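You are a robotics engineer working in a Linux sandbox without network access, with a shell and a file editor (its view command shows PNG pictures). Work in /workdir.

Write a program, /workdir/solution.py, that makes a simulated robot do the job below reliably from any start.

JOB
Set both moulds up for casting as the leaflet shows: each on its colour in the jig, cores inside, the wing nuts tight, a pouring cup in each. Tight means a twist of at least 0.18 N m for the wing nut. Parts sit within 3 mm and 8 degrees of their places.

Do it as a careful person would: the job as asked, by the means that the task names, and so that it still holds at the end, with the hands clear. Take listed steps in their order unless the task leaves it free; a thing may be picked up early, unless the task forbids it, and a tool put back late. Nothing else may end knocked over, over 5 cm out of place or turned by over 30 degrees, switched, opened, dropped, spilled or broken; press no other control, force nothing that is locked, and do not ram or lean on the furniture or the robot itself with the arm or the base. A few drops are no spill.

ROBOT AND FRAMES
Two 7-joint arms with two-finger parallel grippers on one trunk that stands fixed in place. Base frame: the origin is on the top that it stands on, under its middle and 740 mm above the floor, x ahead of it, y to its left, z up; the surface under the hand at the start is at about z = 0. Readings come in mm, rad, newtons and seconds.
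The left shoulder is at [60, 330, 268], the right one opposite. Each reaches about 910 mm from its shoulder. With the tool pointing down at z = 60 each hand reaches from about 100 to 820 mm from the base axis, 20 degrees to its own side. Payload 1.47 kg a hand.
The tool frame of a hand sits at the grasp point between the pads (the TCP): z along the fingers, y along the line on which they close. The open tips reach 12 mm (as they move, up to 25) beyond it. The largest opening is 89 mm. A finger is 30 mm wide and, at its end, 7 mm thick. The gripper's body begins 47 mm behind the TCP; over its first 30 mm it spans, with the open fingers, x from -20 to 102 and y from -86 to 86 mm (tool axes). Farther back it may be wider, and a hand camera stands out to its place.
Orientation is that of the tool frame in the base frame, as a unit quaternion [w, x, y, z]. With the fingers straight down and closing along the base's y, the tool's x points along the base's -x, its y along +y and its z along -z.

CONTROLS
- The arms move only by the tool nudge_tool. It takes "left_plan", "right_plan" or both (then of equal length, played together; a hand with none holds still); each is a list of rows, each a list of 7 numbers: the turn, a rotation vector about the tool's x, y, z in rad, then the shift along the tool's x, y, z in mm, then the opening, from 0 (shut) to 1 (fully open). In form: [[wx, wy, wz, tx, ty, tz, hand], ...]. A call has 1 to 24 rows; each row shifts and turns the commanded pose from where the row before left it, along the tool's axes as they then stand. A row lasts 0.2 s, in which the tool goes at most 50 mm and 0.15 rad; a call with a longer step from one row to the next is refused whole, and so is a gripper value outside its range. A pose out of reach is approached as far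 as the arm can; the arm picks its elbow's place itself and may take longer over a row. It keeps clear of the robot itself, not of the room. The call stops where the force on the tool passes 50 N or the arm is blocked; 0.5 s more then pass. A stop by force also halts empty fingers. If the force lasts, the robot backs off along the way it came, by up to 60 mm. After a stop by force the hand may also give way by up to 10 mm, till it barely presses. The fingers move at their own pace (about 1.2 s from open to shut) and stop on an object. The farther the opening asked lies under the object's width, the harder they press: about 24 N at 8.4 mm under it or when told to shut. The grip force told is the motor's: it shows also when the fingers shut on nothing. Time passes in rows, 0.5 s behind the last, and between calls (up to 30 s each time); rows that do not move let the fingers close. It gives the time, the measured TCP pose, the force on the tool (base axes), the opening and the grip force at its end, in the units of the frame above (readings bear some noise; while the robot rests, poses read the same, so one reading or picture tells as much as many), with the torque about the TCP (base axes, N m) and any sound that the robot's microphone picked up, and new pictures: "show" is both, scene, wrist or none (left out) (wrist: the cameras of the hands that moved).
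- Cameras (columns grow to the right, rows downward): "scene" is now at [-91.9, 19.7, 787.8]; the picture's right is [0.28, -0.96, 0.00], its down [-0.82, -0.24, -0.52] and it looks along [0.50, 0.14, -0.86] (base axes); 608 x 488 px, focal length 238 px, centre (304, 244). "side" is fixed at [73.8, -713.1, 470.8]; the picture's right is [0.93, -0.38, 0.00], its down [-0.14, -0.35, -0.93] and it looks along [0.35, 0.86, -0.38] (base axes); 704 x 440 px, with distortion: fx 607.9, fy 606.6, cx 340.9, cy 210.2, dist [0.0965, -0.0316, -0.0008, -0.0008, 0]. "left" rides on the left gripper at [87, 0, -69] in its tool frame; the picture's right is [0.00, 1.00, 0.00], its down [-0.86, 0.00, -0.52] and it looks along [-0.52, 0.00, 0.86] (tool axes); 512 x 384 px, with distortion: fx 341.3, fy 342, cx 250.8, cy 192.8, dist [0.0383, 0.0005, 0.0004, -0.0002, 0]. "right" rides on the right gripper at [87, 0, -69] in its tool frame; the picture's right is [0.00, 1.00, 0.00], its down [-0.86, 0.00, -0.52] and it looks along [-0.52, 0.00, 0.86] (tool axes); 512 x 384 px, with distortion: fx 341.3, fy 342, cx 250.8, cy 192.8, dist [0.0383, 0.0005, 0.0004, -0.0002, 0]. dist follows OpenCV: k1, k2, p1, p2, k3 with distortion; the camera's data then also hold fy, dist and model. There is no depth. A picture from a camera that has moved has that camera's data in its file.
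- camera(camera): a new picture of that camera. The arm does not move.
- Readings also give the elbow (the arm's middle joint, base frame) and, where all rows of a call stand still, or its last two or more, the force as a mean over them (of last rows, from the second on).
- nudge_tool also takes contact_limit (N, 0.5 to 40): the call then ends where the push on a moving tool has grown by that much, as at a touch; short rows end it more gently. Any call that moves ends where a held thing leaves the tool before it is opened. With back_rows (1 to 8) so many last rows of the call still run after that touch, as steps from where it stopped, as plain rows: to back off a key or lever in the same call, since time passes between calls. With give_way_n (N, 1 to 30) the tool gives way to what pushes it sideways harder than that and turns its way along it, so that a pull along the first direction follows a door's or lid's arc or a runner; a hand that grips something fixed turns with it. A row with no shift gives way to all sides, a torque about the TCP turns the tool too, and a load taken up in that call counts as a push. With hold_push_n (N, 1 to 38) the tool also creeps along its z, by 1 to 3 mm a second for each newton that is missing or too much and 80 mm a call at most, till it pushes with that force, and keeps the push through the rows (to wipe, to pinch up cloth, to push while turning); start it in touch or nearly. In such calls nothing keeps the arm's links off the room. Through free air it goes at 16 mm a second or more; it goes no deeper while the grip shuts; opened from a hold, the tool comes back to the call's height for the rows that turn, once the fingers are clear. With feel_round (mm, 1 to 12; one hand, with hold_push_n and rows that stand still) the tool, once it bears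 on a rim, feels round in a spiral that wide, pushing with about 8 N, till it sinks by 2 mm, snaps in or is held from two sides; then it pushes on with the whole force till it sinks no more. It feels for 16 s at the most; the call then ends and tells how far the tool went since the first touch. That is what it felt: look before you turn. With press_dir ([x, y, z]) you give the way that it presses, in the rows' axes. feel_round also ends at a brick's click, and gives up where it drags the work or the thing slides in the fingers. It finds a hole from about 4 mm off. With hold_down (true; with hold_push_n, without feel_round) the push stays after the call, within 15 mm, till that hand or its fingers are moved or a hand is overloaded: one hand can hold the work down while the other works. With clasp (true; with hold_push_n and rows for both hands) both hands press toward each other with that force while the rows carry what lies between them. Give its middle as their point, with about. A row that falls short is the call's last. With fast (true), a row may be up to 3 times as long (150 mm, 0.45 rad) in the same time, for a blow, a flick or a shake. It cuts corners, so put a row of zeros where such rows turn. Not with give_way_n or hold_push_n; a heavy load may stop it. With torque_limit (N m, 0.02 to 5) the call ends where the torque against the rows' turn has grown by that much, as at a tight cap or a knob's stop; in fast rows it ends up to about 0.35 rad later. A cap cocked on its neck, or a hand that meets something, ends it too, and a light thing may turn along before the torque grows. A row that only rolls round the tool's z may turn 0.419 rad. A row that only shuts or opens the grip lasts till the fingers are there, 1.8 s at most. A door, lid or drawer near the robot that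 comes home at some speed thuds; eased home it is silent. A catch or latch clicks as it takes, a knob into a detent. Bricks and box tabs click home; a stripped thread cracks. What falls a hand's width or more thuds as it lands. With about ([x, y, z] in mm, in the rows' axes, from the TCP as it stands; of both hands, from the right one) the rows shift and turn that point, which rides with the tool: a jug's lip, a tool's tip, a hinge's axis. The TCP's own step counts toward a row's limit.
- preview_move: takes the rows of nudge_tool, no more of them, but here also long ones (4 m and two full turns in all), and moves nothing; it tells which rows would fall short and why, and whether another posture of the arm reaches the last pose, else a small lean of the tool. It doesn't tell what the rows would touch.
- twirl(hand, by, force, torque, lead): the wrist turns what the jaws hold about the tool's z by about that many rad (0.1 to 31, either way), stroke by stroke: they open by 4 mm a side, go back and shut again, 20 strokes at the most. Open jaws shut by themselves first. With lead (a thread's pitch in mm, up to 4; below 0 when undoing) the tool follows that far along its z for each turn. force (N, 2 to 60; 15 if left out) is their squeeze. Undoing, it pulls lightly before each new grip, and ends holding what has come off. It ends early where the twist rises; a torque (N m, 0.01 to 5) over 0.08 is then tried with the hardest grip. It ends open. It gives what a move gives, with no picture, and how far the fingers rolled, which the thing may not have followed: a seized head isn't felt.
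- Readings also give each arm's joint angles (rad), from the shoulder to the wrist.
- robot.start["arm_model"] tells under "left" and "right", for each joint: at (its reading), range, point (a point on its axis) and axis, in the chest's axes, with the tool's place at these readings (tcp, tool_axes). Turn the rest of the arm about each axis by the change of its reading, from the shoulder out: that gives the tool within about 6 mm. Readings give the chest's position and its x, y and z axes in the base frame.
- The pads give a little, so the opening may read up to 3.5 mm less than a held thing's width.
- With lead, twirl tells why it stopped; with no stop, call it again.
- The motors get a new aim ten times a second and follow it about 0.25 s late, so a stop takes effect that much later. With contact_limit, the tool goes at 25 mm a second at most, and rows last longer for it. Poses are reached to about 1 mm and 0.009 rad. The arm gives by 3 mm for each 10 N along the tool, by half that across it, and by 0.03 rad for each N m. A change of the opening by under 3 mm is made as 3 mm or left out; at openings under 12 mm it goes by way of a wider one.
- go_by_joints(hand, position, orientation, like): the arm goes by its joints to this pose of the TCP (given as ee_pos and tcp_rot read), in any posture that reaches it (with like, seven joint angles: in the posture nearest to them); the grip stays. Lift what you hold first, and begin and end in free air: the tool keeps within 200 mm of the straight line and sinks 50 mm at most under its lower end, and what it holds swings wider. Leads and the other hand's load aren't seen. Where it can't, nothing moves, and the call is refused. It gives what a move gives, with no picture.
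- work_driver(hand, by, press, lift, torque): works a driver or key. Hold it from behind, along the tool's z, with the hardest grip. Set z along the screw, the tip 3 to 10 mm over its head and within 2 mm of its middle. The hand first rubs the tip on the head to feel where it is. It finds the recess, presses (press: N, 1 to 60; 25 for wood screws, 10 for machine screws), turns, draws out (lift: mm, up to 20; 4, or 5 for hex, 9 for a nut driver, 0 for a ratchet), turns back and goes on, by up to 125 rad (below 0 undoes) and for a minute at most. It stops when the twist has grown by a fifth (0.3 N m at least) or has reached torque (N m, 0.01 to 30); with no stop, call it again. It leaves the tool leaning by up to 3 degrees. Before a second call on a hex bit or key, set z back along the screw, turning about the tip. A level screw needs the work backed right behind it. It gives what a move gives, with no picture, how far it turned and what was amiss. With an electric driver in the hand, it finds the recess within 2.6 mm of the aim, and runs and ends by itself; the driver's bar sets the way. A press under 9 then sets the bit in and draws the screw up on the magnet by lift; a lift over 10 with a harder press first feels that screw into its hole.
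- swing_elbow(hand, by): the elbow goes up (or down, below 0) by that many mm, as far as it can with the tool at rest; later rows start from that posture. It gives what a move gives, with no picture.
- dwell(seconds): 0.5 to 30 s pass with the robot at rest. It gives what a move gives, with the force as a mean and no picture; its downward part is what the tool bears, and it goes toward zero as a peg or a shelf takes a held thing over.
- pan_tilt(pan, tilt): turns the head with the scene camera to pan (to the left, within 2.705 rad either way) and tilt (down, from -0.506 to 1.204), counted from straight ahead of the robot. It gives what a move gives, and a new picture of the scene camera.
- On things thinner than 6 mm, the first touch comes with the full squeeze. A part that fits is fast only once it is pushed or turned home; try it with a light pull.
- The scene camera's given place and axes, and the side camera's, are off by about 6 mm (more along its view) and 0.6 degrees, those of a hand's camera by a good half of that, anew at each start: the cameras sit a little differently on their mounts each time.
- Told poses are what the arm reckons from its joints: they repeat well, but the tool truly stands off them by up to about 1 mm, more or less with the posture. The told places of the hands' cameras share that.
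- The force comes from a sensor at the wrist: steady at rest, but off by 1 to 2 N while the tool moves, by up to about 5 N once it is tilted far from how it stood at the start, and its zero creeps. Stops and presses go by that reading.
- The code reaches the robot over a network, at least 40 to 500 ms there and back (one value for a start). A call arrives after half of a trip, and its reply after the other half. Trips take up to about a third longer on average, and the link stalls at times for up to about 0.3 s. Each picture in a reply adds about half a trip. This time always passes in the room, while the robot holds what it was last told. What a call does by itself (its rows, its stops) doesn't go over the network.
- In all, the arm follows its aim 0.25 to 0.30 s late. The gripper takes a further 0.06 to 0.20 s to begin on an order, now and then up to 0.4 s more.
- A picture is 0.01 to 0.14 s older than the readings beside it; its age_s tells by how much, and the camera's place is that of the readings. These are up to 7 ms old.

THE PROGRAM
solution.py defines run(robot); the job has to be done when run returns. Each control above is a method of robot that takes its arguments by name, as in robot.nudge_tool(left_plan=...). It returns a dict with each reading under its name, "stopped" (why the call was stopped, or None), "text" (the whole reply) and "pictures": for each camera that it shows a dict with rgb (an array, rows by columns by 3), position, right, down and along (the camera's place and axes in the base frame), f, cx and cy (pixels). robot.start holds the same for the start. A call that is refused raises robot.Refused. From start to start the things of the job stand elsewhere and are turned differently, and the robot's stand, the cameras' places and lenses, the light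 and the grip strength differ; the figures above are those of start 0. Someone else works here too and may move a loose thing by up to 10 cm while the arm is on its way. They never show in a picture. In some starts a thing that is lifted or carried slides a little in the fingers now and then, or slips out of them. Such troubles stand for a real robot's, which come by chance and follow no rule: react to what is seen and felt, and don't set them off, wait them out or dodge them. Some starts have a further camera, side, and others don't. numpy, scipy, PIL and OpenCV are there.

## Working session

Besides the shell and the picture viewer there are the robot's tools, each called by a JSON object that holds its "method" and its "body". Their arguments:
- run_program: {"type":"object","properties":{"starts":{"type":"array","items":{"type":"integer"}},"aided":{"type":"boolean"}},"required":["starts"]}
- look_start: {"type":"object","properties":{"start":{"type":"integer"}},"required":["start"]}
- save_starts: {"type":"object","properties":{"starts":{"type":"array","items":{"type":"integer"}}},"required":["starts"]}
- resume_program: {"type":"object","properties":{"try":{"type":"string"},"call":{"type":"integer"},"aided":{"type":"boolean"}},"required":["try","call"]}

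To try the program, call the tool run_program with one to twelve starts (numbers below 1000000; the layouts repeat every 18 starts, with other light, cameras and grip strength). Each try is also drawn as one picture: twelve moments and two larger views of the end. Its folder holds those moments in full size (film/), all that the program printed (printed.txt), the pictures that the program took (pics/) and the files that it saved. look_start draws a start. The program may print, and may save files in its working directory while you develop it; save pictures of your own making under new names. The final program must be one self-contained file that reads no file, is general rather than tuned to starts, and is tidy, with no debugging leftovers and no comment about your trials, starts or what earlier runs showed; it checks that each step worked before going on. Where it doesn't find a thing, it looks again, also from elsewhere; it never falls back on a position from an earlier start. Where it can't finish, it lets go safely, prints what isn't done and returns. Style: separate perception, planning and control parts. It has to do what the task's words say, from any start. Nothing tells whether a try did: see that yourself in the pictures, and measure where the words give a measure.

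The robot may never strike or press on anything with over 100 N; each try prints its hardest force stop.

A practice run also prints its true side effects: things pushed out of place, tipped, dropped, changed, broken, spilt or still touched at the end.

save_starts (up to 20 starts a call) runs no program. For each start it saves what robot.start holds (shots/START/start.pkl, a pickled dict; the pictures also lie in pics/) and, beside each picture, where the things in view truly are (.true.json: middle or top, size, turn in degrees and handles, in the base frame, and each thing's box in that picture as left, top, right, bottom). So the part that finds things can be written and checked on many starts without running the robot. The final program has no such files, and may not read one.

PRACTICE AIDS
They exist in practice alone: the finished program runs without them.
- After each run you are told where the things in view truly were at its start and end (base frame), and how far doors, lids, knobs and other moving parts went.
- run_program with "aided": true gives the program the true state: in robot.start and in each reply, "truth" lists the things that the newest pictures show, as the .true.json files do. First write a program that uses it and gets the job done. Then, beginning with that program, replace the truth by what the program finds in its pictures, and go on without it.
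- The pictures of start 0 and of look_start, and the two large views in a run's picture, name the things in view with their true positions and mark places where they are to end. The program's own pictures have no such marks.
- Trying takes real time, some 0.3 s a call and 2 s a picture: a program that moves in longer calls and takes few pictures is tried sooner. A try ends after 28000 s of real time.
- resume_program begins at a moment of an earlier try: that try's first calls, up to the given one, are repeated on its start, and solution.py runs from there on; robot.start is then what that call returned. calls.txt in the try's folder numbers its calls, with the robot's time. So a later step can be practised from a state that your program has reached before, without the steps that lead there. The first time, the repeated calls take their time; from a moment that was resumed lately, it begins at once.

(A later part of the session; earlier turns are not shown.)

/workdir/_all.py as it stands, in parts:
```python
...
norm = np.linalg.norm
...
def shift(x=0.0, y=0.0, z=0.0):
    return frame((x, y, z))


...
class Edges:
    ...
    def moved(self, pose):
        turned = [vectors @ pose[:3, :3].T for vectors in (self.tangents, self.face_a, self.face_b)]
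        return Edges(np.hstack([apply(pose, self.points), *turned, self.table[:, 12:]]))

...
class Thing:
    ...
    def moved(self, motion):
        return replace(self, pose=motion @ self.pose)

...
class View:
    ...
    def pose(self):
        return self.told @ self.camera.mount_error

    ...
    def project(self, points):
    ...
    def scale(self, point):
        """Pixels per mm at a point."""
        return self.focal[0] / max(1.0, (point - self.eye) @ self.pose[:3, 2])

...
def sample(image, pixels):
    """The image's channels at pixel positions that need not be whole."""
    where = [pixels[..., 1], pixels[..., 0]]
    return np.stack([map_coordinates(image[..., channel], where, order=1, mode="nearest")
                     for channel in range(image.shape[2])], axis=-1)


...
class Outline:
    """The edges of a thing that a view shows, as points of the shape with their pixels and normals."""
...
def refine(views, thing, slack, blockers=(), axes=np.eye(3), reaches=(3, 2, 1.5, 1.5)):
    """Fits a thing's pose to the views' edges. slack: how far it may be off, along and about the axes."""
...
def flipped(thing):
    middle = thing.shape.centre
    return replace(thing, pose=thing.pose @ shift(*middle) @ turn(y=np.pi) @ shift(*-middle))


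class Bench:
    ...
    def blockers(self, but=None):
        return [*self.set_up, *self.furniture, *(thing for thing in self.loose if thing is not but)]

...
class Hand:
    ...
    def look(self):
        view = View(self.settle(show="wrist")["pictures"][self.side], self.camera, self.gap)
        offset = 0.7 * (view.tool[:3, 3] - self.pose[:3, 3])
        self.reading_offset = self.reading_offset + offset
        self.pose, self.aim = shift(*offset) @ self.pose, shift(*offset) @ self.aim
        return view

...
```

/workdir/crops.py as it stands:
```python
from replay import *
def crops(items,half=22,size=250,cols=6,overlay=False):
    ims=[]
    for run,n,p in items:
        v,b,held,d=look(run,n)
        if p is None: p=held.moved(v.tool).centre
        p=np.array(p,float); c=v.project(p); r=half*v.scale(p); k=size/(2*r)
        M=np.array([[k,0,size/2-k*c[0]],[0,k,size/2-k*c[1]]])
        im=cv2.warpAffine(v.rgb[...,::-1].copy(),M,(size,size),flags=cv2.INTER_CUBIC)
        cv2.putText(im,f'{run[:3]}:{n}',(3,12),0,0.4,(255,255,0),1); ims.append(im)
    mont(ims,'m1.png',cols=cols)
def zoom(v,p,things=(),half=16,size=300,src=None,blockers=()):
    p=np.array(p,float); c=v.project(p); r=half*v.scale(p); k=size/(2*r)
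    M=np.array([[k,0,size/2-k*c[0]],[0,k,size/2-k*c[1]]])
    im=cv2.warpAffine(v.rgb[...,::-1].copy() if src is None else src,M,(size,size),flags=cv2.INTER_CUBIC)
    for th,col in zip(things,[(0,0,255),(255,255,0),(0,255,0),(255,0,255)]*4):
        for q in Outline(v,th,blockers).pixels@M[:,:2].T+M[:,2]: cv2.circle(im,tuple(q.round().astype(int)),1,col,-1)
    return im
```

View /workdir/m1.png

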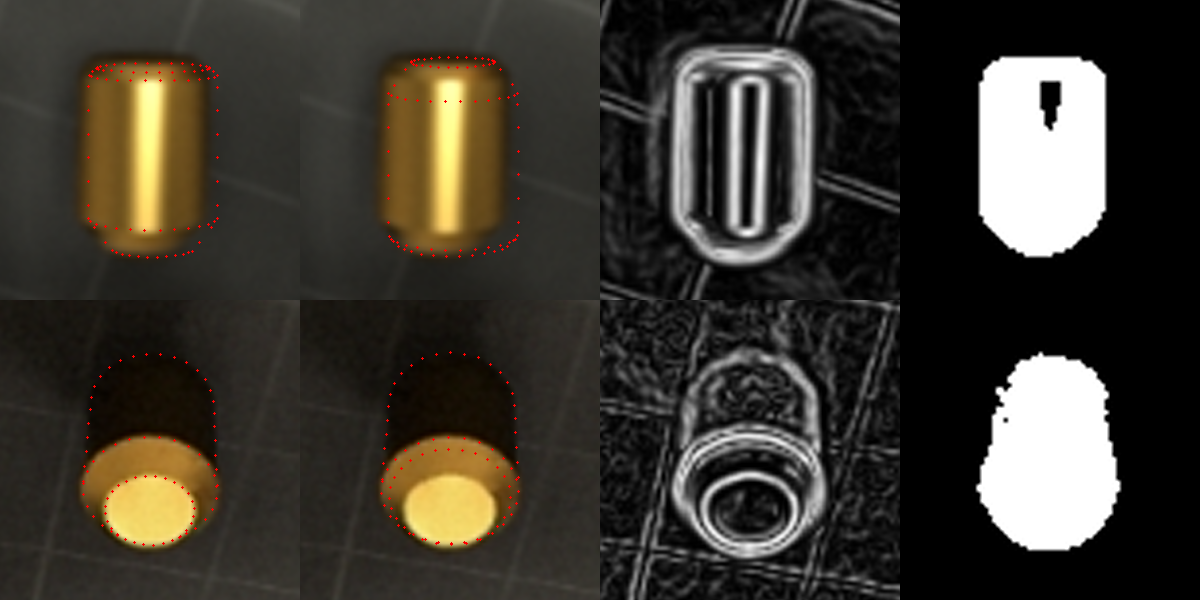

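```bash
cd /workdir; cat > t_ch.py <<'EOF'
from crops import *
import re,sys
from scipy.spatial import cKDTree
def cases(pat):
    for f in sorted(glob.glob(f'runs/{pat}/log.txt')):
        n=None;k=0
        for l in open(f):
            if l.startswith('  look'): n=int(l[6:9])
            m=re.match(r'  confirm (\w+) brass core \[(.*?)\]',l)
            if m and k<16: k+=1; yield f.split('/')[1],n,np.array(m.group(2).split(),float)
def ring_ev(v,t,bl):
    a,b=Outline(v,t,bl),Outline(v,flipped(t),bl); out=[]
    for x,y in ((a,b),(b,a)):
        own=cKDTree(y.pixels).query(x.pixels)[0]>0.9*v.scale(t.centre)
        s=(sample(v.edge_field,x.pixels)*x.doubled).sum(1)
        out.append((s[own].sum()-0.25*x.lengths[own].sum())/v.scale(t.centre))
    return out
def sil_ev(v,t):
    k=4; c=v.project(t.centre); r=int(1.5*t.shape.radius*v.scale(t.centre))
    grid=c+np.moveaxis(np.mgrid[-r:r:1/k,-r:r:1/k][::-1],0,-1)
    red,green,blue=np.moveaxis(np.log(sample(v.smooth,grid)*v.camera.grey.mean()/v.camera.grey+4),2,0)
    m=np.clip((green-blue-0.42)/0.1,-1,1).astype(np.float32); out=[]
    for h in (t,flipped(t)):
        pat=np.zeros(m.shape,np.float32); cv2.fillConvexPoly(pat,cv2.convexHull(((v.project(h.corners)-c+r)*k).round().astype(np.int32)),1)
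        e=int(k*2*v.scale(t.centre)); out.append(cv2.matchTemplate(m,pat[e:-e,e:-e],cv2.TM_CCORR).max()/(k*v.scale(t.centre))**2)
    return out[0]-out[1]
if __name__=='__main__':
  for run,n,p in cases(sys.argv[1]):
    v,b,held,d=look(run,n); t=min(b.loose,key=lambda t:norm(t.centre-p)); t=t.moved(shift(*p-t.centre)); bl=b.blockers(but=None); bl=[x for x in bl if norm(x.centre-p)>8]
    t=refine([v],t,(1,1,.05,1e-3,1e-3,.05),bl)
    e=ring_ev(v,t,bl)
    print(run[2:],n,t.shape.name[:2],t.pose[:3,2].round(1),'ring',round(e[0]-e[1],1),'sil',round(float(sil_ev(v,t)),1),end=' | ' if n%2==0 else '\n')
EOF
python t_ch.py '02[234]*' | sed 's/\[ */[/g; s/  */ /g' | cut -c1-150 | head -50
```

```text
2_start3 35 sm [-0. -0. 1.] ring 24.7 sil 5.1
2_start3 36 sm [-0. 0. 1.] ring 33.8 sil 3.6 | 2_start3 39 sm [-0. 0. 1.] ring 20.4 sil 3.5
2_start3 40 sm [-0. 0. 1.] ring 32.6 sil 4.7 | 2_start3 43 la [-0. 0. 1.] ring 46.9 sil 10.0
2_start3 44 la [-0. 0. 1.] ring 68.5 sil 6.6 | 2_start4 40 sm [-0. -0. 1.] ring 23.8 sil 4.2 | 2_start4 41 sm [-0. -0. 1.] ring 37.1 sil 4.3
2_start4 44 sm [-0. 0. 1.] ring 21.7 sil 1.6 | 2_start4 45 sm [-0. 0. 1.] ring 32.4 sil 1.7
2_start4 50 la [-0. 0. 1.] ring 50.4 sil 13.1 | 2_start4 51 la [-0. -0. 1.] ring 70.1 sil 10.7
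2_start4 55 la [-0. -0. 1.] ring 65.6 sil 10.7
2_start4 56 la [0. -0. 1.] ring 68.8 sil 8.4 | 2_start4 60 la [0. -0. 1.] ring 63.7 sil 12.5 | 2_start4 61 la [0. -0. 1.] ring 69.9 sil 7.2
2_start5 35 sm [-0. 0. 1.] ring 20.6 sil 4.6
2_start5 36 sm [-0. 0. 1.] ring 29.6 sil 4.1 | 2_start5 40 sm [-0. 0. 1.] ring 18.6 sil 3.2 | 2_start5 41 sm [-0. 0. 1.] ring 29.1 sil 1.0
2_start5 44 la [-0. -0. 1.] ring 55.8 sil 8.1 | 2_start5 45 la [0. -0. 1.] ring 65.2 sil 4.9
2_start6 35 sm [-0. -0. 1.] ring 24.4 sil 4.5
2_start6 36 sm [-0. -0. 1.] ring 33.5 sil 5.5 | 2_start6 39 sm [-0. 0. 1.] ring 23.5 sil -2.1
2_start6 40 sm [-0. 0. 1.] ring 28.8 sil -0.9 | 2_start6 43 la [-0. 0. 1.] ring 40.8 sil 0.1
2_start6 44 la [0. 0. 1.] ring 58.6 sil 25.9 | 3_start1 36 sm [-0. -0. 1.] ring 17.5 sil -0.4 | 3_start1 37 sm [-0. -0. 1.] ring 24.1 sil -0.2
3_start11 36 sm [-0. -0. 1.] ring 20.9 sil 4.1 | 3_start11 37 sm [-0. -0. 1.] ring 33.1 sil 2.7
3_start11 42 sm [0. 0. 1.] ring 20.5 sil -0.9 | 3_start11 43 sm [0. 0. 1.] ring 31.1 sil -0.1
3_start11 46 la [-0. 0. 1.] ring 0.9 sil -0.9 | 3_start2 40 sm [-0. 0. 1.] ring 12.7 sil 0.9 | 3_start2 41 sm [-0. 0. 1.] ring 23.6 sil 1.0
3_start2 44 sm [0. 0. 1.] ring 20.8 sil -0.5 | 3_start2 45 sm [0. 0. 1.] ring 26.2 sil -0.2
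3_start2 48 la [-0.1 -1. 0. ] ring 44.5 sil -3.4 | 3_start2 49 la [-0. -1. 0.] ring 21.4 sil -5.1
4_start1 42 sm [1. 0.1 0. ] ring 7.4 sil 2.5 | 4_start1 43 sm [1. 0.1 0. ] ring 13.2 sil 2.9
4_start1 46 sm [1. 0.1 0. ] ring 7.7 sil 3.2 | 4_start1 47 sm [1. 0.1 0. ] ring 15.0 sil 3.5
4_start1 63 sm [1. 0. -0.] ring 5.7 sil 3.9
4_start1 64 sm [1. 0.1 -0. ] ring 14.9 sil 3.8 | 4_start1 80 sm [1. 0.1 0. ] ring 8.6 sil 3.6 | 4_start1 81 sm [1. 0.1 0. ] ring 14.5 sil 3.0
4_start1 97 sm [1. 0.1 0. ] ring 6.7 sil 3.3
4_start1 98 sm [1. 0.1 -0. ] ring 14.8 sil 4.2 | 4_start1 100 sm [0.9 0.3 0. ] ring 4.4 sil 6.9 | 4_start1 101 sm [0.9 0.3 0. ] ring 3.0 sil 9.1
4_start1 102 sm [-0.9 -0.3 0. ] ring -5.0 sil -3.3 | 4_start1 103 sm [0.9 0.3 -0. ] ring 4.5 sil 6.5
4_start1 104 sm [-0.9 -0.3 0. ] ring -4.4 sil -4.4 | 4_start1 105 sm [1. 0.3 -0. ] ring 6.1 sil 6.5
```

```bash
cd /workdir && ls && wc -l src/* && cat build.py
```

```text
_all.py
a.txt
b.txt
build.py
crops.py
dataset.py
dev
edit.py
lg
lib.py
m1.png
m2.png
mont.py
pics
replay.py
runs
shots
solution.py
src
src_bak3
start0
t_bias.py
t_cal.py
t_cal2.py
t_cal3.py
t_cav.py
t_ch.py
t_close.py
t_col.py
t_det.py
t_dims.py
t_geo.py
t_geo2.py
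t_jig.py
t_jig2.py
t_jig3.py
t_off.py
t_plan.py
t_scale.py
t_seed.py
t_small.py
t_x.py
t_y.py
t_z.py
truth.py
   17 src/00_head.py
  232 src/10_geometry.py
  154 src/20_models.py
  294 src/30_vision.py
   30 src/35_scene.py
  152 src/36_parts.py
  163 src/38_bench.py
  261 src/40_planning.py
  127 src/50_control.py
  399 src/55_work.py
   66 src/60_job.py
 1895 total
"""python build.py [dev names] [resume=runs/NNN_startS/stateN.pkl]; no arguments: the final file."""
import sys,glob,re,os
src=''.join(open(f).read() for f in sorted(glob.glob('/workdir/src/[0-9]*.py')))
if len(sys.argv)==1: src=re.sub(r'(?m)^.*\b(LOG|CHECKPOINT|STEPS_FOR_LOG)\(.*\n','',src)
for name in sys.argv[1:]:
    if name.startswith('resume='):
        run,n=name[7:].split(':'); f=glob.glob(f'/workdir/runs/{run}/state{n}.pkl'); assert len(f)==1,f
        src+=f'\nRESUME = {f[0]!r}\n'; print(f[0])
    else: src+=open(f'/workdir/dev/{name}.py').read()
open('/workdir/solution.py','w').write(src)
compile(src,'solution.py','exec')
```

```bash
cd /workdir && cat src/00_head* src/10_geometry* src/20_models*
```

```text
"""Sets two moulds up for casting in the jig, in the order of the leaflet.

Lengths are in mm and angles in rad. A pose is a 4 x 4 matrix in the base frame.
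The sections are: geometry, models, perception, planning, control and the job.
"""
import itertools
from collections import Counter
from dataclasses import dataclass, field, replace
from functools import cached_property, lru_cache, partial

import cv2
import numpy as np
from scipy.ndimage import map_coordinates
from scipy.optimize import least_squares
from scipy.spatial import ConvexHull
from scipy.spatial.transform import Rotation


# ----------------------------------------------------------------------------
# Geometry
# ----------------------------------------------------------------------------

DEG = np.pi / 180
inverse = np.linalg.inv
norm = np.linalg.norm


def frame(position=(0, 0, 0), axes=np.eye(3)):
    pose = np.eye(4)
    pose[:3, :3], pose[:3, 3] = axes, position
    return pose


def shift(x=0.0, y=0.0, z=0.0):
    return frame((x, y, z))


def turn(x=0.0, y=0.0, z=0.0):
    """The pose that turns by this rotation vector."""
    return frame(axes=cv2.Rodrigues(np.array([x, y, z], float))[0])


def turn_of(pose):
    return Rotation.from_matrix(pose[:3, :3]).as_rotvec()


def yaw_of(pose):
    return np.arctan2(pose[1, 0] - pose[0, 1], pose[0, 0] + pose[1, 1])


def lean_of(pose):
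    """The angle between a pose's z and the vertical."""
    return np.arccos(np.clip(pose[2, 2], -1, 1))


def apply(pose, points):
    return np.asarray(points, float) @ pose[:3, :3].T + pose[:3, 3]


def at(pose, position):
    return frame(position, pose[:3, :3])


def raised(pose, height):
    return shift(z=height) @ pose


def blend(start, end, share):
    step = turn(*share * turn_of(inverse(start) @ end))
    return at(start @ step, start[:3, 3] + share * (end[:3, 3] - start[:3, 3]))


def apart(first, second):
    """The distance and the angle between two poses."""
    step = inverse(first) @ second
    return norm(step[:3, 3]), norm(turn_of(step))


def flat_distance(first, second):
    return norm(np.subtract(first[:2], second[:2]))


class Edges:
    """Points along edges, with each one's direction, length and the two faces that meet there."""

    def __init__(self, table):
        self.table = table
        self.points, self.tangents = table[:, 0:3], table[:, 3:6]
        self.face_a, self.face_b, self.lengths = table[:, 6:9], table[:, 9:12], table[:, 12]
        self.sharp = table[:, 13] > 0

    @staticmethod
    def along(start, end, face_a, face_b, sharp, spacing):
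        length = norm(end - start)
        count = max(1, round(length / spacing))
        points = start + np.outer((np.arange(count) + 0.5) / count, end - start)
        rest = np.r_[(end - start) / length, face_a, face_b, length / count, sharp]
        return np.c_[points, np.tile(rest, (count, 1))]

    def moved(self, pose):
        turned = [vectors @ pose[:3, :3].T for vectors in (self.tangents, self.face_a, self.face_b)]
        return Edges(np.hstack([apply(pose, self.points), *turned, self.table[:, 12:]]))

    def __getitem__(self, chosen):
        return Edges(self.table[chosen])

    def __len__(self):
        return len(self.table)


class Solid:
    """The convex hull of some corners."""

    def __init__(self, corners, spacing=2.5):
        self.hull = ConvexHull(np.asarray(corners, float))
        self.corners = self.hull.points[self.hull.vertices]
        self.planes = np.unique(self.hull.equations.round(5), axis=0)
        self.spacing = spacing

    @cached_property
    def edges(self):
        hull, tables = self.hull, []
        for face, neighbours in enumerate(hull.neighbors):
            for other in neighbours[neighbours > face]:
                face_a, face_b = hull.equations[[face, other], :3]
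                if face_a @ face_b < np.cos(DEG):
                    ends = hull.points[np.intersect1d(hull.simplices[face], hull.simplices[other])]
                    sharp = face_a @ face_b < np.cos(25 * DEG)
                    tables.append(Edges.along(*ends, face_a, face_b, sharp, self.spacing))
        return Edges(np.vstack(tables))

    def distance(self, points):
        """A lower bound of each point's distance from the solid; negative inside it."""
        return (points @ self.planes[:, :3].T + self.planes[:, 3]).max(axis=1)

    def hides(self, points, eye, margin=-0.3):
        """Which of the points the solid, grown by the margin, hides from the eye."""
        start = points @ self.planes[:, :3].T + self.planes[:, 3] - margin
        end = self.planes[:, :3] @ eye + self.planes[:, 3] - margin
        crossing = start / np.where(start == end, 1e-9, start - end)
        enters = np.where(start > 0, np.where(end < 0, crossing, 2), 0).max(axis=1)
        leaves = np.where((start <= 0) & (end > 0), crossing, 1).min(axis=1)
        return enters < leaves


def ring(radius, z, x=0.0, y=0.0, sides=28):
    angles = np.arange(sides) * 2 * np.pi / sides
    return np.c_[x + radius * np.cos(angles), y + radius * np.sin(angles), np.full(sides, z)]


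def rectangle(length, width, z, x=0.0, y=0.0):
    signs = ((1, 1), (-1, 1), (-1, -1), (1, -1))
    return np.array([(x + i * length / 2, y + j * width / 2, z) for i, j in signs])


def lathe(profile, x=0.0, y=0.0, sides=28, spacing=2.5):
    """A round solid from its (radius, height) pairs."""
    return Solid(np.vstack([ring(radius, z, x, y, sides) for radius, z in profile]), spacing)


def box(xs, ys, zs, spacing=2.5):
    return Solid(list(itertools.product(xs, ys, zs)), spacing)


def slab(length, width, height, bevel):
    """A block with bevelled corners that stands on z = 0."""
    sizes = ((length, width - 2 * bevel), (length - 2 * bevel, width))
    return Solid(np.vstack([rectangle(*size, z) for size in sizes for z in (0, height)]))


def marking(corners, facing=1):
    """The edge of a hole or of a coloured patch in a level face that looks up (1) or down (-1)."""
    face = np.array([0, 0, facing])
    sides = zip(corners, np.roll(corners, -1, axis=0))
    return np.vstack([Edges.along(start, end, face, face, True, 2.5) for start, end in sides])


class Shape:
    """A rigid body made of convex solids and of markings on their faces; it may have one colour all over."""

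    def __init__(self, solids, markings=(), colour=None):
        self.solids, self.markings, self.colour = solids, list(markings), colour
        self.corners = np.vstack([solid.corners for solid in solids])
        self.centre = (self.corners.min(axis=0) + self.corners.max(axis=0)) / 2
        self.radius = norm(self.corners - self.centre, axis=1).max()

    @cached_property
    def edges(self):
        return Edges(np.vstack([solid.edges.table for solid in self.solids] + self.markings))

    @cached_property
    def skin(self):
        """Points on the surface, for clearance checks."""
        return np.vstack([self.corners, self.edges.points])

    def distance(self, points):
        return np.min([solid.distance(points) for solid in self.solids], axis=0)


@dataclass(eq=False, frozen=True)
class Thing:
    """A shape at a pose; the score tells how well the pictures bear it out."""
    shape: Shape
    pose: np.ndarray = field(default_factory=frame)
    score: float = 0.0

    @cached_property
    def centre(self):
        return apply(self.pose, self.shape.centre)

    @cached_property
    def corners(self):
        return apply(self.pose, self.shape.corners)

    @cached_property
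    def skin(self):
        return apply(self.pose, self.shape.skin)

    @cached_property
    def bounds(self):
        return self.corners.min(axis=0), self.corners.max(axis=0)

    def moved(self, motion):
        return replace(self, pose=motion @ self.pose)

    def distance(self, points):
        return self.shape.distance(apply(inverse(self.pose), points))

    def hides(self, points, eye, margin=-0.3):
        points, eye = apply(inverse(self.pose), points), apply(inverse(self.pose), eye)
        return np.any([solid.hides(points, eye, margin) for solid in self.shape.solids], axis=0)


def merged(things):
    """One shape made of several things."""
    return Shape([Solid(apply(thing.pose, solid.corners)) for thing in things for solid in thing.shape.solids],
                 [Edges(table).moved(thing.pose).table for thing in things for table in thing.shape.markings])


def clearance(movers, obstacles, enough):
    """The least distance between two sets of things, or `enough` if it is more."""
    least = enough
    for pair in itertools.product(movers, obstacles):
        for first, second in (pair, pair[::-1]):
            low, high = second.bounds[0] - enough, second.bounds[1] + enough
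            if (first.bounds[1] > low).all() and (first.bounds[0] < high).all():
                near = first.skin[((first.skin > low) & (first.skin < high)).all(axis=1)]
                least = min(least, second.distance(near).min(initial=enough))
    return least

# ----------------------------------------------------------------------------
# Models of the parts, the jig and the hand
# ----------------------------------------------------------------------------

BOARD_THICKNESS = 9.0
PLATE_THICKNESS = 14.0
PATCH_THICKNESS = 0.4
HALF_HEIGHT = 20.0
BAR_THICKNESS = 10.0
MOULD_OFFSET = 36.0
STUD_OFFSET = 90.0
STUD_HEIGHT = 57.0
THREAD_LEAD = 1.25
CAVITY_DEPTH = 8.0
CUP_SINKS = 15.5
CAVITIES = {"pink": [(12.4, 0.0)], "green": [(7.4, 19.0), (7.4, -19.0)]}
PINS = ((33, -15), (-33, 15))


@dataclass(frozen=True, eq=False)
class Grip:
    """A pair of opposite faces: their distance, their (x, z) points, and the turn about z that lays them across y."""
    width: float
    contacts: np.ndarray
    yaw: float = 0.0


def face_points(xs, zs):
    return np.array([(x, 0, z) for x in xs for z in np.arange(zs[0], zs[1] + 0.1, 0.5)])


class Part(Shape):
    """A kind of loose part. Its frame sits under its middle, as it stands in the finished set-up.

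    rests: the other ways in which it can lie. safe_lean: from how far it falls back onto its foot.
    is_soft: whether a grip squashes it.
    """

    def __init__(self, name, colour, solids, markings=(), grips=(), rests=(), safe_lean=0.0,
                 is_round=False, is_soft=False):
        super().__init__(solids, markings, colour)
        self.name, self.grips, self.is_round, self.is_soft = name, grips, is_round, is_soft
        self.rests, self.safe_lean = [frame(), *rests], safe_lean
        self.spins = [turn(z=yaw * DEG) for yaw in range(0, 360, 15 if is_round else 180)]


def mould_half(colour, lower):
    solids = [slab(84, 48, HALF_HEIGHT, 2)]
    if lower:
        solids += [lathe([(4.5, HALF_HEIGHT), (2.8, HALF_HEIGHT + 5)], *xy, sides=16) for xy in PINS]
        holes = [marking(ring(radius, HALF_HEIGHT, x)) for radius, x in CAVITIES[colour]]
    else:
        holes = [marking(ring(5.8, HALF_HEIGHT))]
        holes += [marking(ring(radius, 0, x), -1) for radius, x in CAVITIES[colour]]
        holes += [marking(ring(4.5, 0, *xy), -1) for xy in PINS]
    grips = [Grip(48, face_points(range(-38, 39, 4), (0, HALF_HEIGHT)))]
    return Part(f"{'lower' if lower else 'upper'} {colour} mould half", colour, solids, holes, grips, is_soft=True)


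def core(size, radius, safe_lean):
    body = lathe([(radius - 0.8, 0), (radius, 0.8), (radius, 15.8), (radius - 2.4, 19)])
    return Part(f"{size} brass core", "brass", [body], grips=[Grip(2 * radius, face_points([0], (1, 16)))],
                is_round=True, rests=[turn(y=90 * DEG)], safe_lean=safe_lean)


def clamp_bar():
    holes = [marking(ring(radius, z, side * x), facing)
             for radius, x in ((4.9, STUD_OFFSET), (7.7, MOULD_OFFSET))
             for side in (1, -1) for z, facing in ((BAR_THICKNESS, 1), (0, -1))]
    grips = [Grip(46, face_points(range(-96, 97, 4), (0, BAR_THICKNESS)))]
    return Part("clamp bar", "wood", [slab(208, 45.8, BAR_THICKNESS, 5)], holes, grips)


def wing_nut():
    wing = ((7, 2), (18.8, 10.5), (18.5, 21), (13, 21), (7, 11))
    wings = [Solid([(side * x, y, z) for x, z in wing for y in (-1.7, 1.7)], 1.8) for side in (1, -1)]
    bore = [marking(ring(4.35, 11.6)), marking(ring(4.35, 0), -1)]
    grips = [Grip(17.4, face_points([0], (0, 11.5))), Grip(38, face_points([0], (12, 21)), 90 * DEG)]
    return Part("wing nut", "grey", [lathe([(8.9, 0), (7.5, 11.6)]), *wings], bore, grips,
                rests=[turn(x=98 * DEG)], safe_lean=24 * DEG)


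def pouring_cup():
    stem, bowl = lathe([(4, 0), (5.2, 1.5), (5.2, 18)]), lathe([(5.2, 18), (16, 29), (16, 41)])
    return Part("pouring cup", "grey", [stem, bowl], [marking(ring(14.5, 41))], [Grip(32, face_points([0], (29, 41)))],
                is_round=True, is_soft=True, rests=[turn(y=69.5 * DEG), turn(y=90 * DEG), turn(y=180 * DEG)])


LOWER = {colour: mould_half(colour, True) for colour in CAVITIES}
UPPER = {colour: mould_half(colour, False) for colour in CAVITIES}
CORE = {"pink": core("large", 11.9, 28 * DEG), "green": core("small", 6.9, 19 * DEG)}
BAR, NUT, CUP = clamp_bar(), wing_nut(), pouring_cup()
CUP_STAND = Part("cup stand", "wood", [box((-15, 15), (-15, 15), (0, 12))], [marking(ring(6, 12))])
STOCK = {LOWER["pink"]: 1, UPPER["pink"]: 1, LOWER["green"]: 1, UPPER["green"]: 1, BAR: 1, CUP_STAND: 2,
         CORE["pink"]: 1, CORE["green"]: 2, CUP: 2, NUT: 2}

# The jig's frame sits on the middle of its plate; its y points from the pink patch to the green one.
SIDE_OF = {"green": 1, "pink": -1}
PATCHES = [marking(rectangle(74, 40, PATCH_THICKNESS, y=side * MOULD_OFFSET)) for side in (1, -1)]
POSTS = [solid for y in (STUD_OFFSET, -STUD_OFFSET)
         for solid in (lathe([(7, 0), (7, 40.4)], y=y, sides=6),
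                       lathe([(4, 40.4), (4, STUD_HEIGHT - 1), (3.1, STUD_HEIGHT)], y=y, sides=16))]
PLATE = Solid(np.vstack([rectangle(108.3, 208.2, 0), rectangle(109.6, 209.6, -PLATE_THICKNESS)]))
JIG = Shape([PLATE, *POSTS], PATCHES)
JIG_PIECES = [Shape([PLATE], colour="brown"), Shape(POSTS, colour="grey"),
              *(Shape([Solid(np.vstack([rectangle(74, 40, z, y=side * MOULD_OFFSET) for z in (0, PATCH_THICKNESS)]))],
                      colour=colour) for colour, side in SIDE_OF.items())]

JIG_HEIGHT = BOARD_THICKNESS + PLATE_THICKNESS
BOARD = Shape([box((-135, 185), (-400, 400), (-JIG_HEIGHT, -PLATE_THICKNESS), 8)])
TABLE = Shape([box((-1200, 1200), (-1200, 1200), (-100, -JIG_HEIGHT), 1000)])

# The leaflet's frame sits on the middle of its lower edge; it leans back along x.
LEAFLET_WIDTH, LEAFLET_SLOPE = 420.0, 32 * DEG
LEAFLET = Shape([Solid([(x, side * LEAFLET_WIDTH / 2, z) for side in (1, -1)
                        for x, z in ((0, 0), (265 * np.tan(LEAFLET_SLOPE), 265), (193, 0))], 6)])

ROBOT_FOOT = Shape([lathe([(64, 0), (64, 16)], sides=16, spacing=10),
                    lathe([(48, 0), (48, 330)], sides=16, spacing=15)])

FULL_GAP = 88.8
TOOL_DOWN = turn(y=np.pi)
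CAMERA_MOUNT = frame((86.7, 0, -69.4), turn(y=-31.2 * DEG)[:3, :3] @ turn(z=90 * DEG)[:3, :3])


def tip_depth(gap):
    """How far the finger tips reach beyond the TCP; they swing on 55 mm links."""
    return np.sqrt(55 ** 2 - (gap / 2 - 8.9) ** 2) - 30.0


@lru_cache(maxsize=None)
def finger_shape(gap):
    """Both fingers with their links, in the tool's frame."""
    pieces = (
        [(11, 0, 0), (15, 0, 4), (15, 0, 38), (11, 7, 0), (15, 7, 4), (15, 7, 38)],
        [(8, 0, 9), (8, 13.5, 9), (8, 0, 42), (8, 13.5, 42)],
        [(14, 4, 40), (14, 14, 40), (14, 31, 57), (14, 31, 68), (14, 4, 68)],
        [(7, 31, 57), (7, 49, 77), (7, 20, 95), (7, 20, 65)],
    )
    tip = tip_depth(gap)
    return Shape([Solid([(front * x, side * (gap / 2 + out), tip - back)
                         for x, out, back in piece for front in (1, -1)], 4)
                  for piece in pieces for side in (1, -1)])


HAND_BODY = Shape([
    Solid(np.vstack([rectangle(48, 100, -47), rectangle(66, 100, -110), ring(38, -150, sides=12)]), 12),
    lathe([(45, -150), (50, -280)], sides=12, spacing=20),
    Solid([(x, y, z) for x, z in ((95, -50), (111, -72), (90, -84), (75, -62)) for y in (-14, 14)], 8),
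    Solid([(x, y, z) for x, z in ((88, -80), (76, -70), (36, -112), (36, -100)) for y in (-6, 6)], 12),
    box((-58, -30), (-20, 20), (-122, -82), 10),
])
```

```bash
cd /workdir && cat src/30_vision* src/35_scene*
```

```text
# ----------------------------------------------------------------------------
# Perception: cameras and the fitting of shapes to the edges in their pictures
# ----------------------------------------------------------------------------

UNSUPPORTED_EDGE_COST = 0.25
SURE_SCORE = 50.0
SEARCH_BORDER = 80


class Camera:
    """What has been learnt about one camera: how it sits on its mount, and its colour cast."""

    def __init__(self):
        self.mount_error = frame()
        self.grey = None


class View:
    """One picture. A hand's view knows the tool's pose and the fingers that stand in its way."""

    def __init__(self, picture, camera, gap=None):
        self.rgb, self.camera = picture["rgb"], camera
        left, _, right = np.linalg.svd(np.array([picture[axis] for axis in ("right", "down", "along")]).T)
        self.told = frame(picture["position"], left @ right)
        self.focal = np.array([picture["f"], picture.get("fy", picture["f"])])
        self.middle = np.array([picture["cx"], picture["cy"]])
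        self.distortion = np.array(picture.get("dist", np.zeros(5)), float)
        self.size = np.array(self.rgb.shape[1::-1])
        self.tool = self.told @ inverse(CAMERA_MOUNT)
        self.fingers = [] if gap is None else [Thing(finger_shape(round(gap)), self.tool)]

    @property
    def pose(self):
        return self.told @ self.camera.mount_error

    @property
    def eye(self):
        return self.pose[:3, 3]

    def project(self, points):
        pose = self.pose
        local = (np.asarray(points, float) - pose[:3, 3]) @ pose[:3, :3]
        depth = np.maximum(local[..., 2], 1.0)
        x, y = np.clip(local[..., 0] / depth, -3, 3), np.clip(local[..., 1] / depth, -3, 3)
        k1, k2, p1, p2, k3 = self.distortion
        square = np.minimum(x * x + y * y, 1.5)
        gain = 1 + square * (k1 + square * (k2 + square * k3))
        bent = (x * gain + 2 * p1 * x * y + p2 * (square + 2 * x * x),
                y * gain + 2 * p2 * x * y + p1 * (square + 2 * y * y))
        return np.stack(bent, axis=-1) * self.focal + self.middle

    def rays(self, pixels):
        plain = (np.asarray(pixels, float).reshape(-1, 1, 2) - self.middle) / self.focal
        straight = cv2.undistortPoints(plain, np.eye(3), self.distortion).reshape(-1, 2)
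        return np.c_[straight, np.ones(len(straight))] @ self.pose[:3, :3].T

    def on_level(self, pixels, z):
        """Where the rays through these pixels meet the level plane at height z."""
        rays = self.rays(pixels)
        return self.eye + rays * (z - self.eye[2]) / np.minimum(rays[:, 2:], -1e-3)

    def scale(self, point):
        """Pixels per mm at a point."""
        return self.focal[0] / max(1.0, (point - self.eye) @ self.pose[:3, 2])

    def inside(self, pixels, border=3):
        return ((pixels >= border) & (pixels < self.size - 1 - border)).all(axis=-1)

    def silhouette(self, things, grow=0):
        mask = np.zeros(self.rgb.shape[:2], np.uint8)
        for thing in things:
            for solid in thing.shape.solids:
                pixels = self.project(apply(thing.pose, solid.corners)).round().astype(np.int32)
                cv2.fillConvexPoly(mask, cv2.convexHull(pixels), 1)
        return cv2.dilate(mask, disc(grow)) > 0

    def lookup(self, mask, pixels):
        columns, rows = np.moveaxis(np.clip(pixels.round().astype(int), 0, self.size - 1), -1, 0)
        return mask[rows, columns]

    def clear(self, pixels):
        return self.inside(pixels) & ~self.lookup(self.finger_mask, pixels)

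    def read(self, mask, points):
        """For each point: 1 where it lies on the mask, 0 where off it, and NaN where it can't be seen."""
        pixels = self.project(points)
        return np.where(self.clear(pixels), self.lookup(mask, pixels), np.nan)

    def shows(self, thing):
        """The share of a thing's corners that lie in the picture and clear of the fingers."""
        return self.clear(self.project(thing.corners)).mean()

    @cached_property
    def finger_mask(self):
        return self.silhouette(self.fingers, grow=4)

    @cached_property
    def smooth(self):
        return cv2.GaussianBlur(self.rgb.astype(np.float32), (0, 0), 0.7)

    @cached_property
    def colours(self):
        """A mask for each colour of the set, told apart after taking out the camera's cast."""
        red, green, blue = np.moveaxis(np.log(self.smooth * self.camera.grey.mean() / self.camera.grey + 4), 2, 0)
        warm, cool = red - green, blue - green
        grey = (np.abs(warm) < 0.09) & (np.abs(cool + 0.03) < 0.12)
        return {"green": (warm < -0.18) & (cool < -0.08), "pink": (warm + cool > 0.28) & (warm > 0.2),
                "brass": cool < -0.42, "wood": (warm > 0.07) & (cool < -0.28), "grey": grey,
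                "paper": grey & (green > np.log(self.camera.grey.mean()) + 0.35), "blue": cool - warm > 0.25}

    @cached_property
    def light(self):
        """The picture in linear light, where blur does not move an edge."""
        return cv2.GaussianBlur((self.rgb.astype(np.float32) / 255) ** 2.2, (0, 0), 0.7)

    @cached_property
    def edge_field(self):
        """Per pixel, the clearer of the edges in brightness and in hue; see edge_vectors."""
        logs = np.log(cv2.GaussianBlur(self.smooth, (0, 0), 0.6) + 15)
        plain, hue = edge_vectors(self.smooth, 3), edge_vectors(logs - logs.mean(axis=2, keepdims=True), 0.018)
        return np.where(norm(plain, axis=2, keepdims=True) > norm(hue, axis=2, keepdims=True), plain, hue)

    @cached_property
    def wide_edge_field(self):
        return cv2.copyMakeBorder(cv2.GaussianBlur(self.edge_field, (0, 0), 1.2), *[SEARCH_BORDER] * 4, 0)


def edge_vectors(image, noise):
    """Per pixel, the strength of the edge there (0 to 1) as a vector at twice its normal's angle."""
    dx, dy = (cv2.Scharr(image, -1, *order, scale=1 / 32) for order in ((1, 0), (0, 1)))
    doubled = np.dstack([(dx * dx - dy * dy).sum(axis=2), (2 * dx * dy).sum(axis=2)])
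    energy = norm(doubled, axis=2) + 1e-9
    slope = np.sqrt(energy)
    strength = (slope / (cv2.dilate(slope, disc(2)) + noise)) ** 2
    return doubled * (strength / energy)[..., None]


def disc(radius):
    return cv2.getStructuringElement(cv2.MORPH_ELLIPSE, (2 * radius + 1, 2 * radius + 1))


def sample(image, pixels):
    """The image's channels at pixel positions that need not be whole."""
    where = [pixels[..., 1], pixels[..., 0]]
    return np.stack([map_coordinates(image[..., channel], where, order=1, mode="nearest")
                     for channel in range(image.shape[2])], axis=-1)


def may_hide(blocker, thing, eye):
    """A quick test by bounding spheres."""
    sight, offset = thing.centre - eye, blocker.centre - eye
    share = np.clip(offset @ sight / (sight @ sight), 0, 1)
    return norm(offset - share * sight) < blocker.shape.radius + thing.shape.radius


class Outline:
    """The edges of a thing that a view shows, as points of the shape with their pixels and normals."""

    def __init__(self, view, thing, blockers=(), edges=None):
        eye = apply(inverse(thing.pose), view.eye)
        edges = thing.shape.edges if edges is None else edges
        sight = eye - edges.points
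        front_a, front_b = (np.einsum("ij,ij->i", face, sight) > 0 for face in (edges.face_a, edges.face_b))
        edges = edges[np.where(edges.sharp, front_a | front_b, front_a ^ front_b)]
        if len(thing.shape.solids) > 1:
            edges = edges[~np.any([solid.hides(edges.points, eye) for solid in thing.shape.solids], axis=0)]
        at_hand = norm(thing.centre - view.tool[:3, 3]) < thing.shape.radius + 60
        for other in [other for other in blockers if may_hide(other, thing, view.eye)] + view.fingers * int(at_hand):
            edges = edges[~other.hides(apply(thing.pose, edges.points), view.eye, 0.4)]
        pixels = view.project(apply(thing.pose, edges.points))
        along = view.project(apply(thing.pose, edges.points + 0.1 * edges.tangents)) - pixels
        stretch = norm(along, axis=1) + 1e-9
        kept = view.inside(pixels) if at_hand else view.clear(pixels)
        self.view, self.points, self.pixels = view, edges.points[kept], pixels[kept]
        self.normals = (along[:, ::-1] * (1, -1) / stretch[:, None])[kept]
        self.lengths = (edges.lengths * stretch * 10)[kept]
        lit = np.maximum(edges.face_a @ thing.pose[2, :3], edges.face_b @ thing.pose[2, :3]) > 0.8
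        self.expected = self.lengths @ np.where(lit, 1, 0.5)[kept]

    @property
    def doubled(self):
        x, y = self.normals.T
        return np.c_[x * x - y * y, 2 * x * y] * self.lengths[:, None]

    def support(self):
        """How many pixels of the outline the picture bears out, and how many it should; unlit edges count less."""
        return float((sample(self.view.edge_field, self.pixels) * self.doubled).sum()), self.expected

    def rough_score(self):
        """A score that forgives an error of a pixel or two."""
        support = (sample(self.view.wide_edge_field, self.pixels + SEARCH_BORDER) * self.doubled).sum()
        return support - 0.5 * UNSUPPORTED_EDGE_COST * self.expected

    def best_shift(self, reach):
        """The shift in pixels that lays the outline best on the picture's edges, and how well."""
        pixels = self.pixels.round().astype(int)
        low, high = pixels.min(axis=0), pixels.max(axis=0) + 1
        pattern = np.zeros((*(high - low)[::-1], 2), np.float32)
        np.add.at(pattern, tuple((pixels - low).T[::-1]), self.doubled)
        (left, top), (right, bottom) = low - reach + SEARCH_BORDER, high + reach + SEARCH_BORDER
        scores = cv2.matchTemplate(self.view.wide_edge_field[top:bottom, left:right], pattern, cv2.TM_CCORR)
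        _, best, _, offset = cv2.minMaxLoc(scores)
        return np.array(offset) - reach, best - 0.5 * UNSUPPORTED_EDGE_COST * self.expected

    def nearby_edges(self, reach):
        """For each point, the pixel of the picture's edge within reach along its normal, and a weight."""
        steps = np.arange(-reach - 1.5, reach + 1.6, 0.5)
        line = self.pixels[:, None] + steps[:, None] * self.normals[:, None]
        seen, light = (sample(image, line) for image in (self.view.smooth, self.view.light))
        slope, light_slope = (norm(profile[:, 2:] - profile[:, :-2], axis=2) for profile in (seen, light))
        steps, each = steps[1:-1], np.arange(len(line))
        is_peak = (slope[:, 1:-1] >= slope[:, :-2]) & (slope[:, 1:-1] >= slope[:, 2:])
        appeal = is_peak * np.sqrt(slope[:, 1:-1]) * np.exp(-0.5 * (steps[1:-1] / reach) ** 2)
        peak = np.clip(appeal.argmax(axis=1) + 1, 2, len(steps) - 3)
        strength = slope[each, peak] * (appeal.max(axis=1) > 0)
        peak = peak - 1 + np.array([light_slope[each, peak + step] for step in (-1, 0, 1)]).argmax(axis=0)
        before, here, after = (light_slope[each, peak + step] for step in (-1, 0, 1))
        fraction = np.clip(0.5 * (before - after) / np.minimum(before - 2 * here + after, -1e-9), -1, 1)
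        found = self.pixels + (steps[peak] + 0.5 * fraction)[:, None] * self.normals
        return found, self.lengths / 3 * strength ** 2 / (strength ** 2 + 12 ** 2)


def judge(views, thing, blockers=()):
    """Scores a thing: the edge length that the views bear out, less a cost for all of its length."""
    support, length = np.sum([Outline(view, thing, blockers).support() for view in views], axis=0)
    return replace(thing, score=support - UNSUPPORTED_EDGE_COST * length), support / max(length, 1.0)


def refine(views, thing, slack, blockers=(), axes=np.eye(3), reaches=(3, 2, 1.5, 1.5)):
    """Fits a thing's pose to the views' edges. slack: how far it may be off, along and about the axes."""
    stiffness = np.diag(1 / np.square(slack))
    moved = np.zeros(6)
    for reach in reaches:
        slopes, misses, weights = [], [], []
        for view in views:
            outline = Outline(view, thing, blockers)
            if len(outline.points):
                found, weight = outline.nearby_edges(reach)
                points = apply(thing.pose, outline.points)
                pull = np.stack([((view.project(points + 0.1 * axis) - outline.pixels) * outline.normals).sum(axis=1)
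                                 for axis in np.eye(3)], axis=1) * 10
                slopes.append(np.c_[pull @ axes, np.cross(points - thing.centre, pull) @ axes])
                misses.append(((found - outline.pixels) * outline.normals).sum(axis=1))
                weights.append(weight)
        if not slopes:
            break
        slope, miss, weight = np.vstack(slopes), np.concatenate(misses), np.concatenate(weights)
        step = np.zeros(6)
        for spread in reach * np.array([1, 0.5, 0.3, 0.25]):
            trust = weight / (1 + ((miss - slope @ step) / spread) ** 2) / 0.4 ** 2
            step = np.linalg.solve(slope.T @ (slope * trust[:, None]) + stiffness,
                                   slope.T @ (trust * miss) - stiffness @ moved)
        moved += step
        motion = shift(*thing.centre + axes @ step[:3]) @ turn(*axes @ step[3:]) @ shift(*-thing.centre)
        thing = replace(thing, pose=motion @ thing.pose)
    return judge(views, thing, blockers)[0]


def slide(view, thing, reach, blockers=()):
    """Slides a thing on its level by up to reach pixels to where it suits the view best."""
    outline = Outline(view, thing, blockers)
    if len(outline.points) < 8:
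        return replace(thing, score=-np.inf)
    offset, score = outline.best_shift(int(min(reach, SEARCH_BORDER)))
    centre = view.on_level(view.project(thing.centre) + offset, thing.centre[2])[0]
    return Thing(thing.shape, shift(*centre - thing.centre) @ thing.pose, score)


def calibrate(views, jig):
    """Finds a hand camera's mount error and the jig's place on the board together, from views of the patches.
    Gives the jig, and by how many pixels its edges are missed."""
    camera, patches = views[0].camera, Edges(np.vstack(PATCHES))
    slack = np.array([30, 30, 0.2, 3.5, 3.5, 5, 0.006, 0.006, 0.006])
    known = np.r_[np.zeros(3), camera.mount_error[:3, 3], turn_of(camera.mount_error)]

    def take(values):
        camera.mount_error = shift(*values[3:6]) @ turn(*values[6:])
        return Thing(JIG, shift(*values[:2]) @ jig.pose @ turn(z=values[2]))

    def misses(values):
        pose = take(values).pose
        return np.concatenate([((outline.view.project(apply(pose, outline.points)) - found) * outline.normals).sum(1)
                               for outline, found, _ in seen])

    for reach in (20, 12, 8, 5, 3, 2, 2):
        outlines = [Outline(view, take(known), edges=patches) for view in views]
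        seen = [(outline, *outline.nearby_edges(reach)) for outline in outlines if len(outline.points)]
        weight = np.minimum(np.concatenate([weight for _, _, weight in seen]), 1)
        for spread in (reach / 2, reach / 4):
            trust = np.sqrt(weight / (1 + (misses(known) / spread) ** 2))
            known = least_squares(lambda values: np.r_[trust * misses(values), 1.5 * values / slack],
                                  known, x_scale=slack, max_nfev=3).x
    return take(known), float(np.median(np.abs(misses(known))))

def blobs(mask, least_area):
    count, labels, stats, centres = cv2.connectedComponentsWithStats(mask.astype(np.uint8))
    return [(labels == index, centres[index]) for index in range(1, count)
            if stats[index, cv2.CC_STAT_AREA] >= least_area]


def redness(colours):
    return np.log((colours[..., 0] + 8) / (colours[..., 1] + 8))


def find_jig(view):
    """Looks for the jig round each green blob; its other patch has to be pink."""
    green = (redness(view.smooth) < -0.08) & (view.smooth[..., 1] > 1.08 * view.smooth[..., 2] + 5)
    found = []
    for blob, pixel in blobs(green, 30):
        centre = view.on_level(pixel, JIG_HEIGHT)[0]
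        scale = view.scale(centre)
        if 0.3 < blob.sum() / scale ** 2 / (74 * 40) < 1.6:
            poses = [frame(centre) @ turn(z=yaw * DEG) @ shift(y=-MOULD_OFFSET) for yaw in range(0, 360, 5)]
            found += [slide(view, Thing(JIG, pose), 2 + 6 * scale) for pose in poses]
    for jig in sorted(found, key=lambda thing: -thing.score)[:12]:
        jig = refine([view], jig, (10, 10, 4, 1e-4, 1e-4, 0.1), reaches=(6, 3, 2, 1.5))
        spots = [(0, MOULD_OFFSET, 0), (0, -MOULD_OFFSET, 0), (0, 0, 0), (35, 80, 0), (-35, -80, 0)]
        colours = sample(view.smooth, view.project(apply(jig.pose, spots)))
        red, bright = redness(colours), colours.sum(axis=1)
        if (red[1:] > red[0] + 0.25).all() and bright[1] > 1.2 * bright[2:].max() and judge([view], jig)[1] > 0.3:
            return Thing(JIG, at(jig.pose, view.on_level(view.project(jig.pose[:3, 3]), JIG_HEIGHT)[0]))
    return None
```

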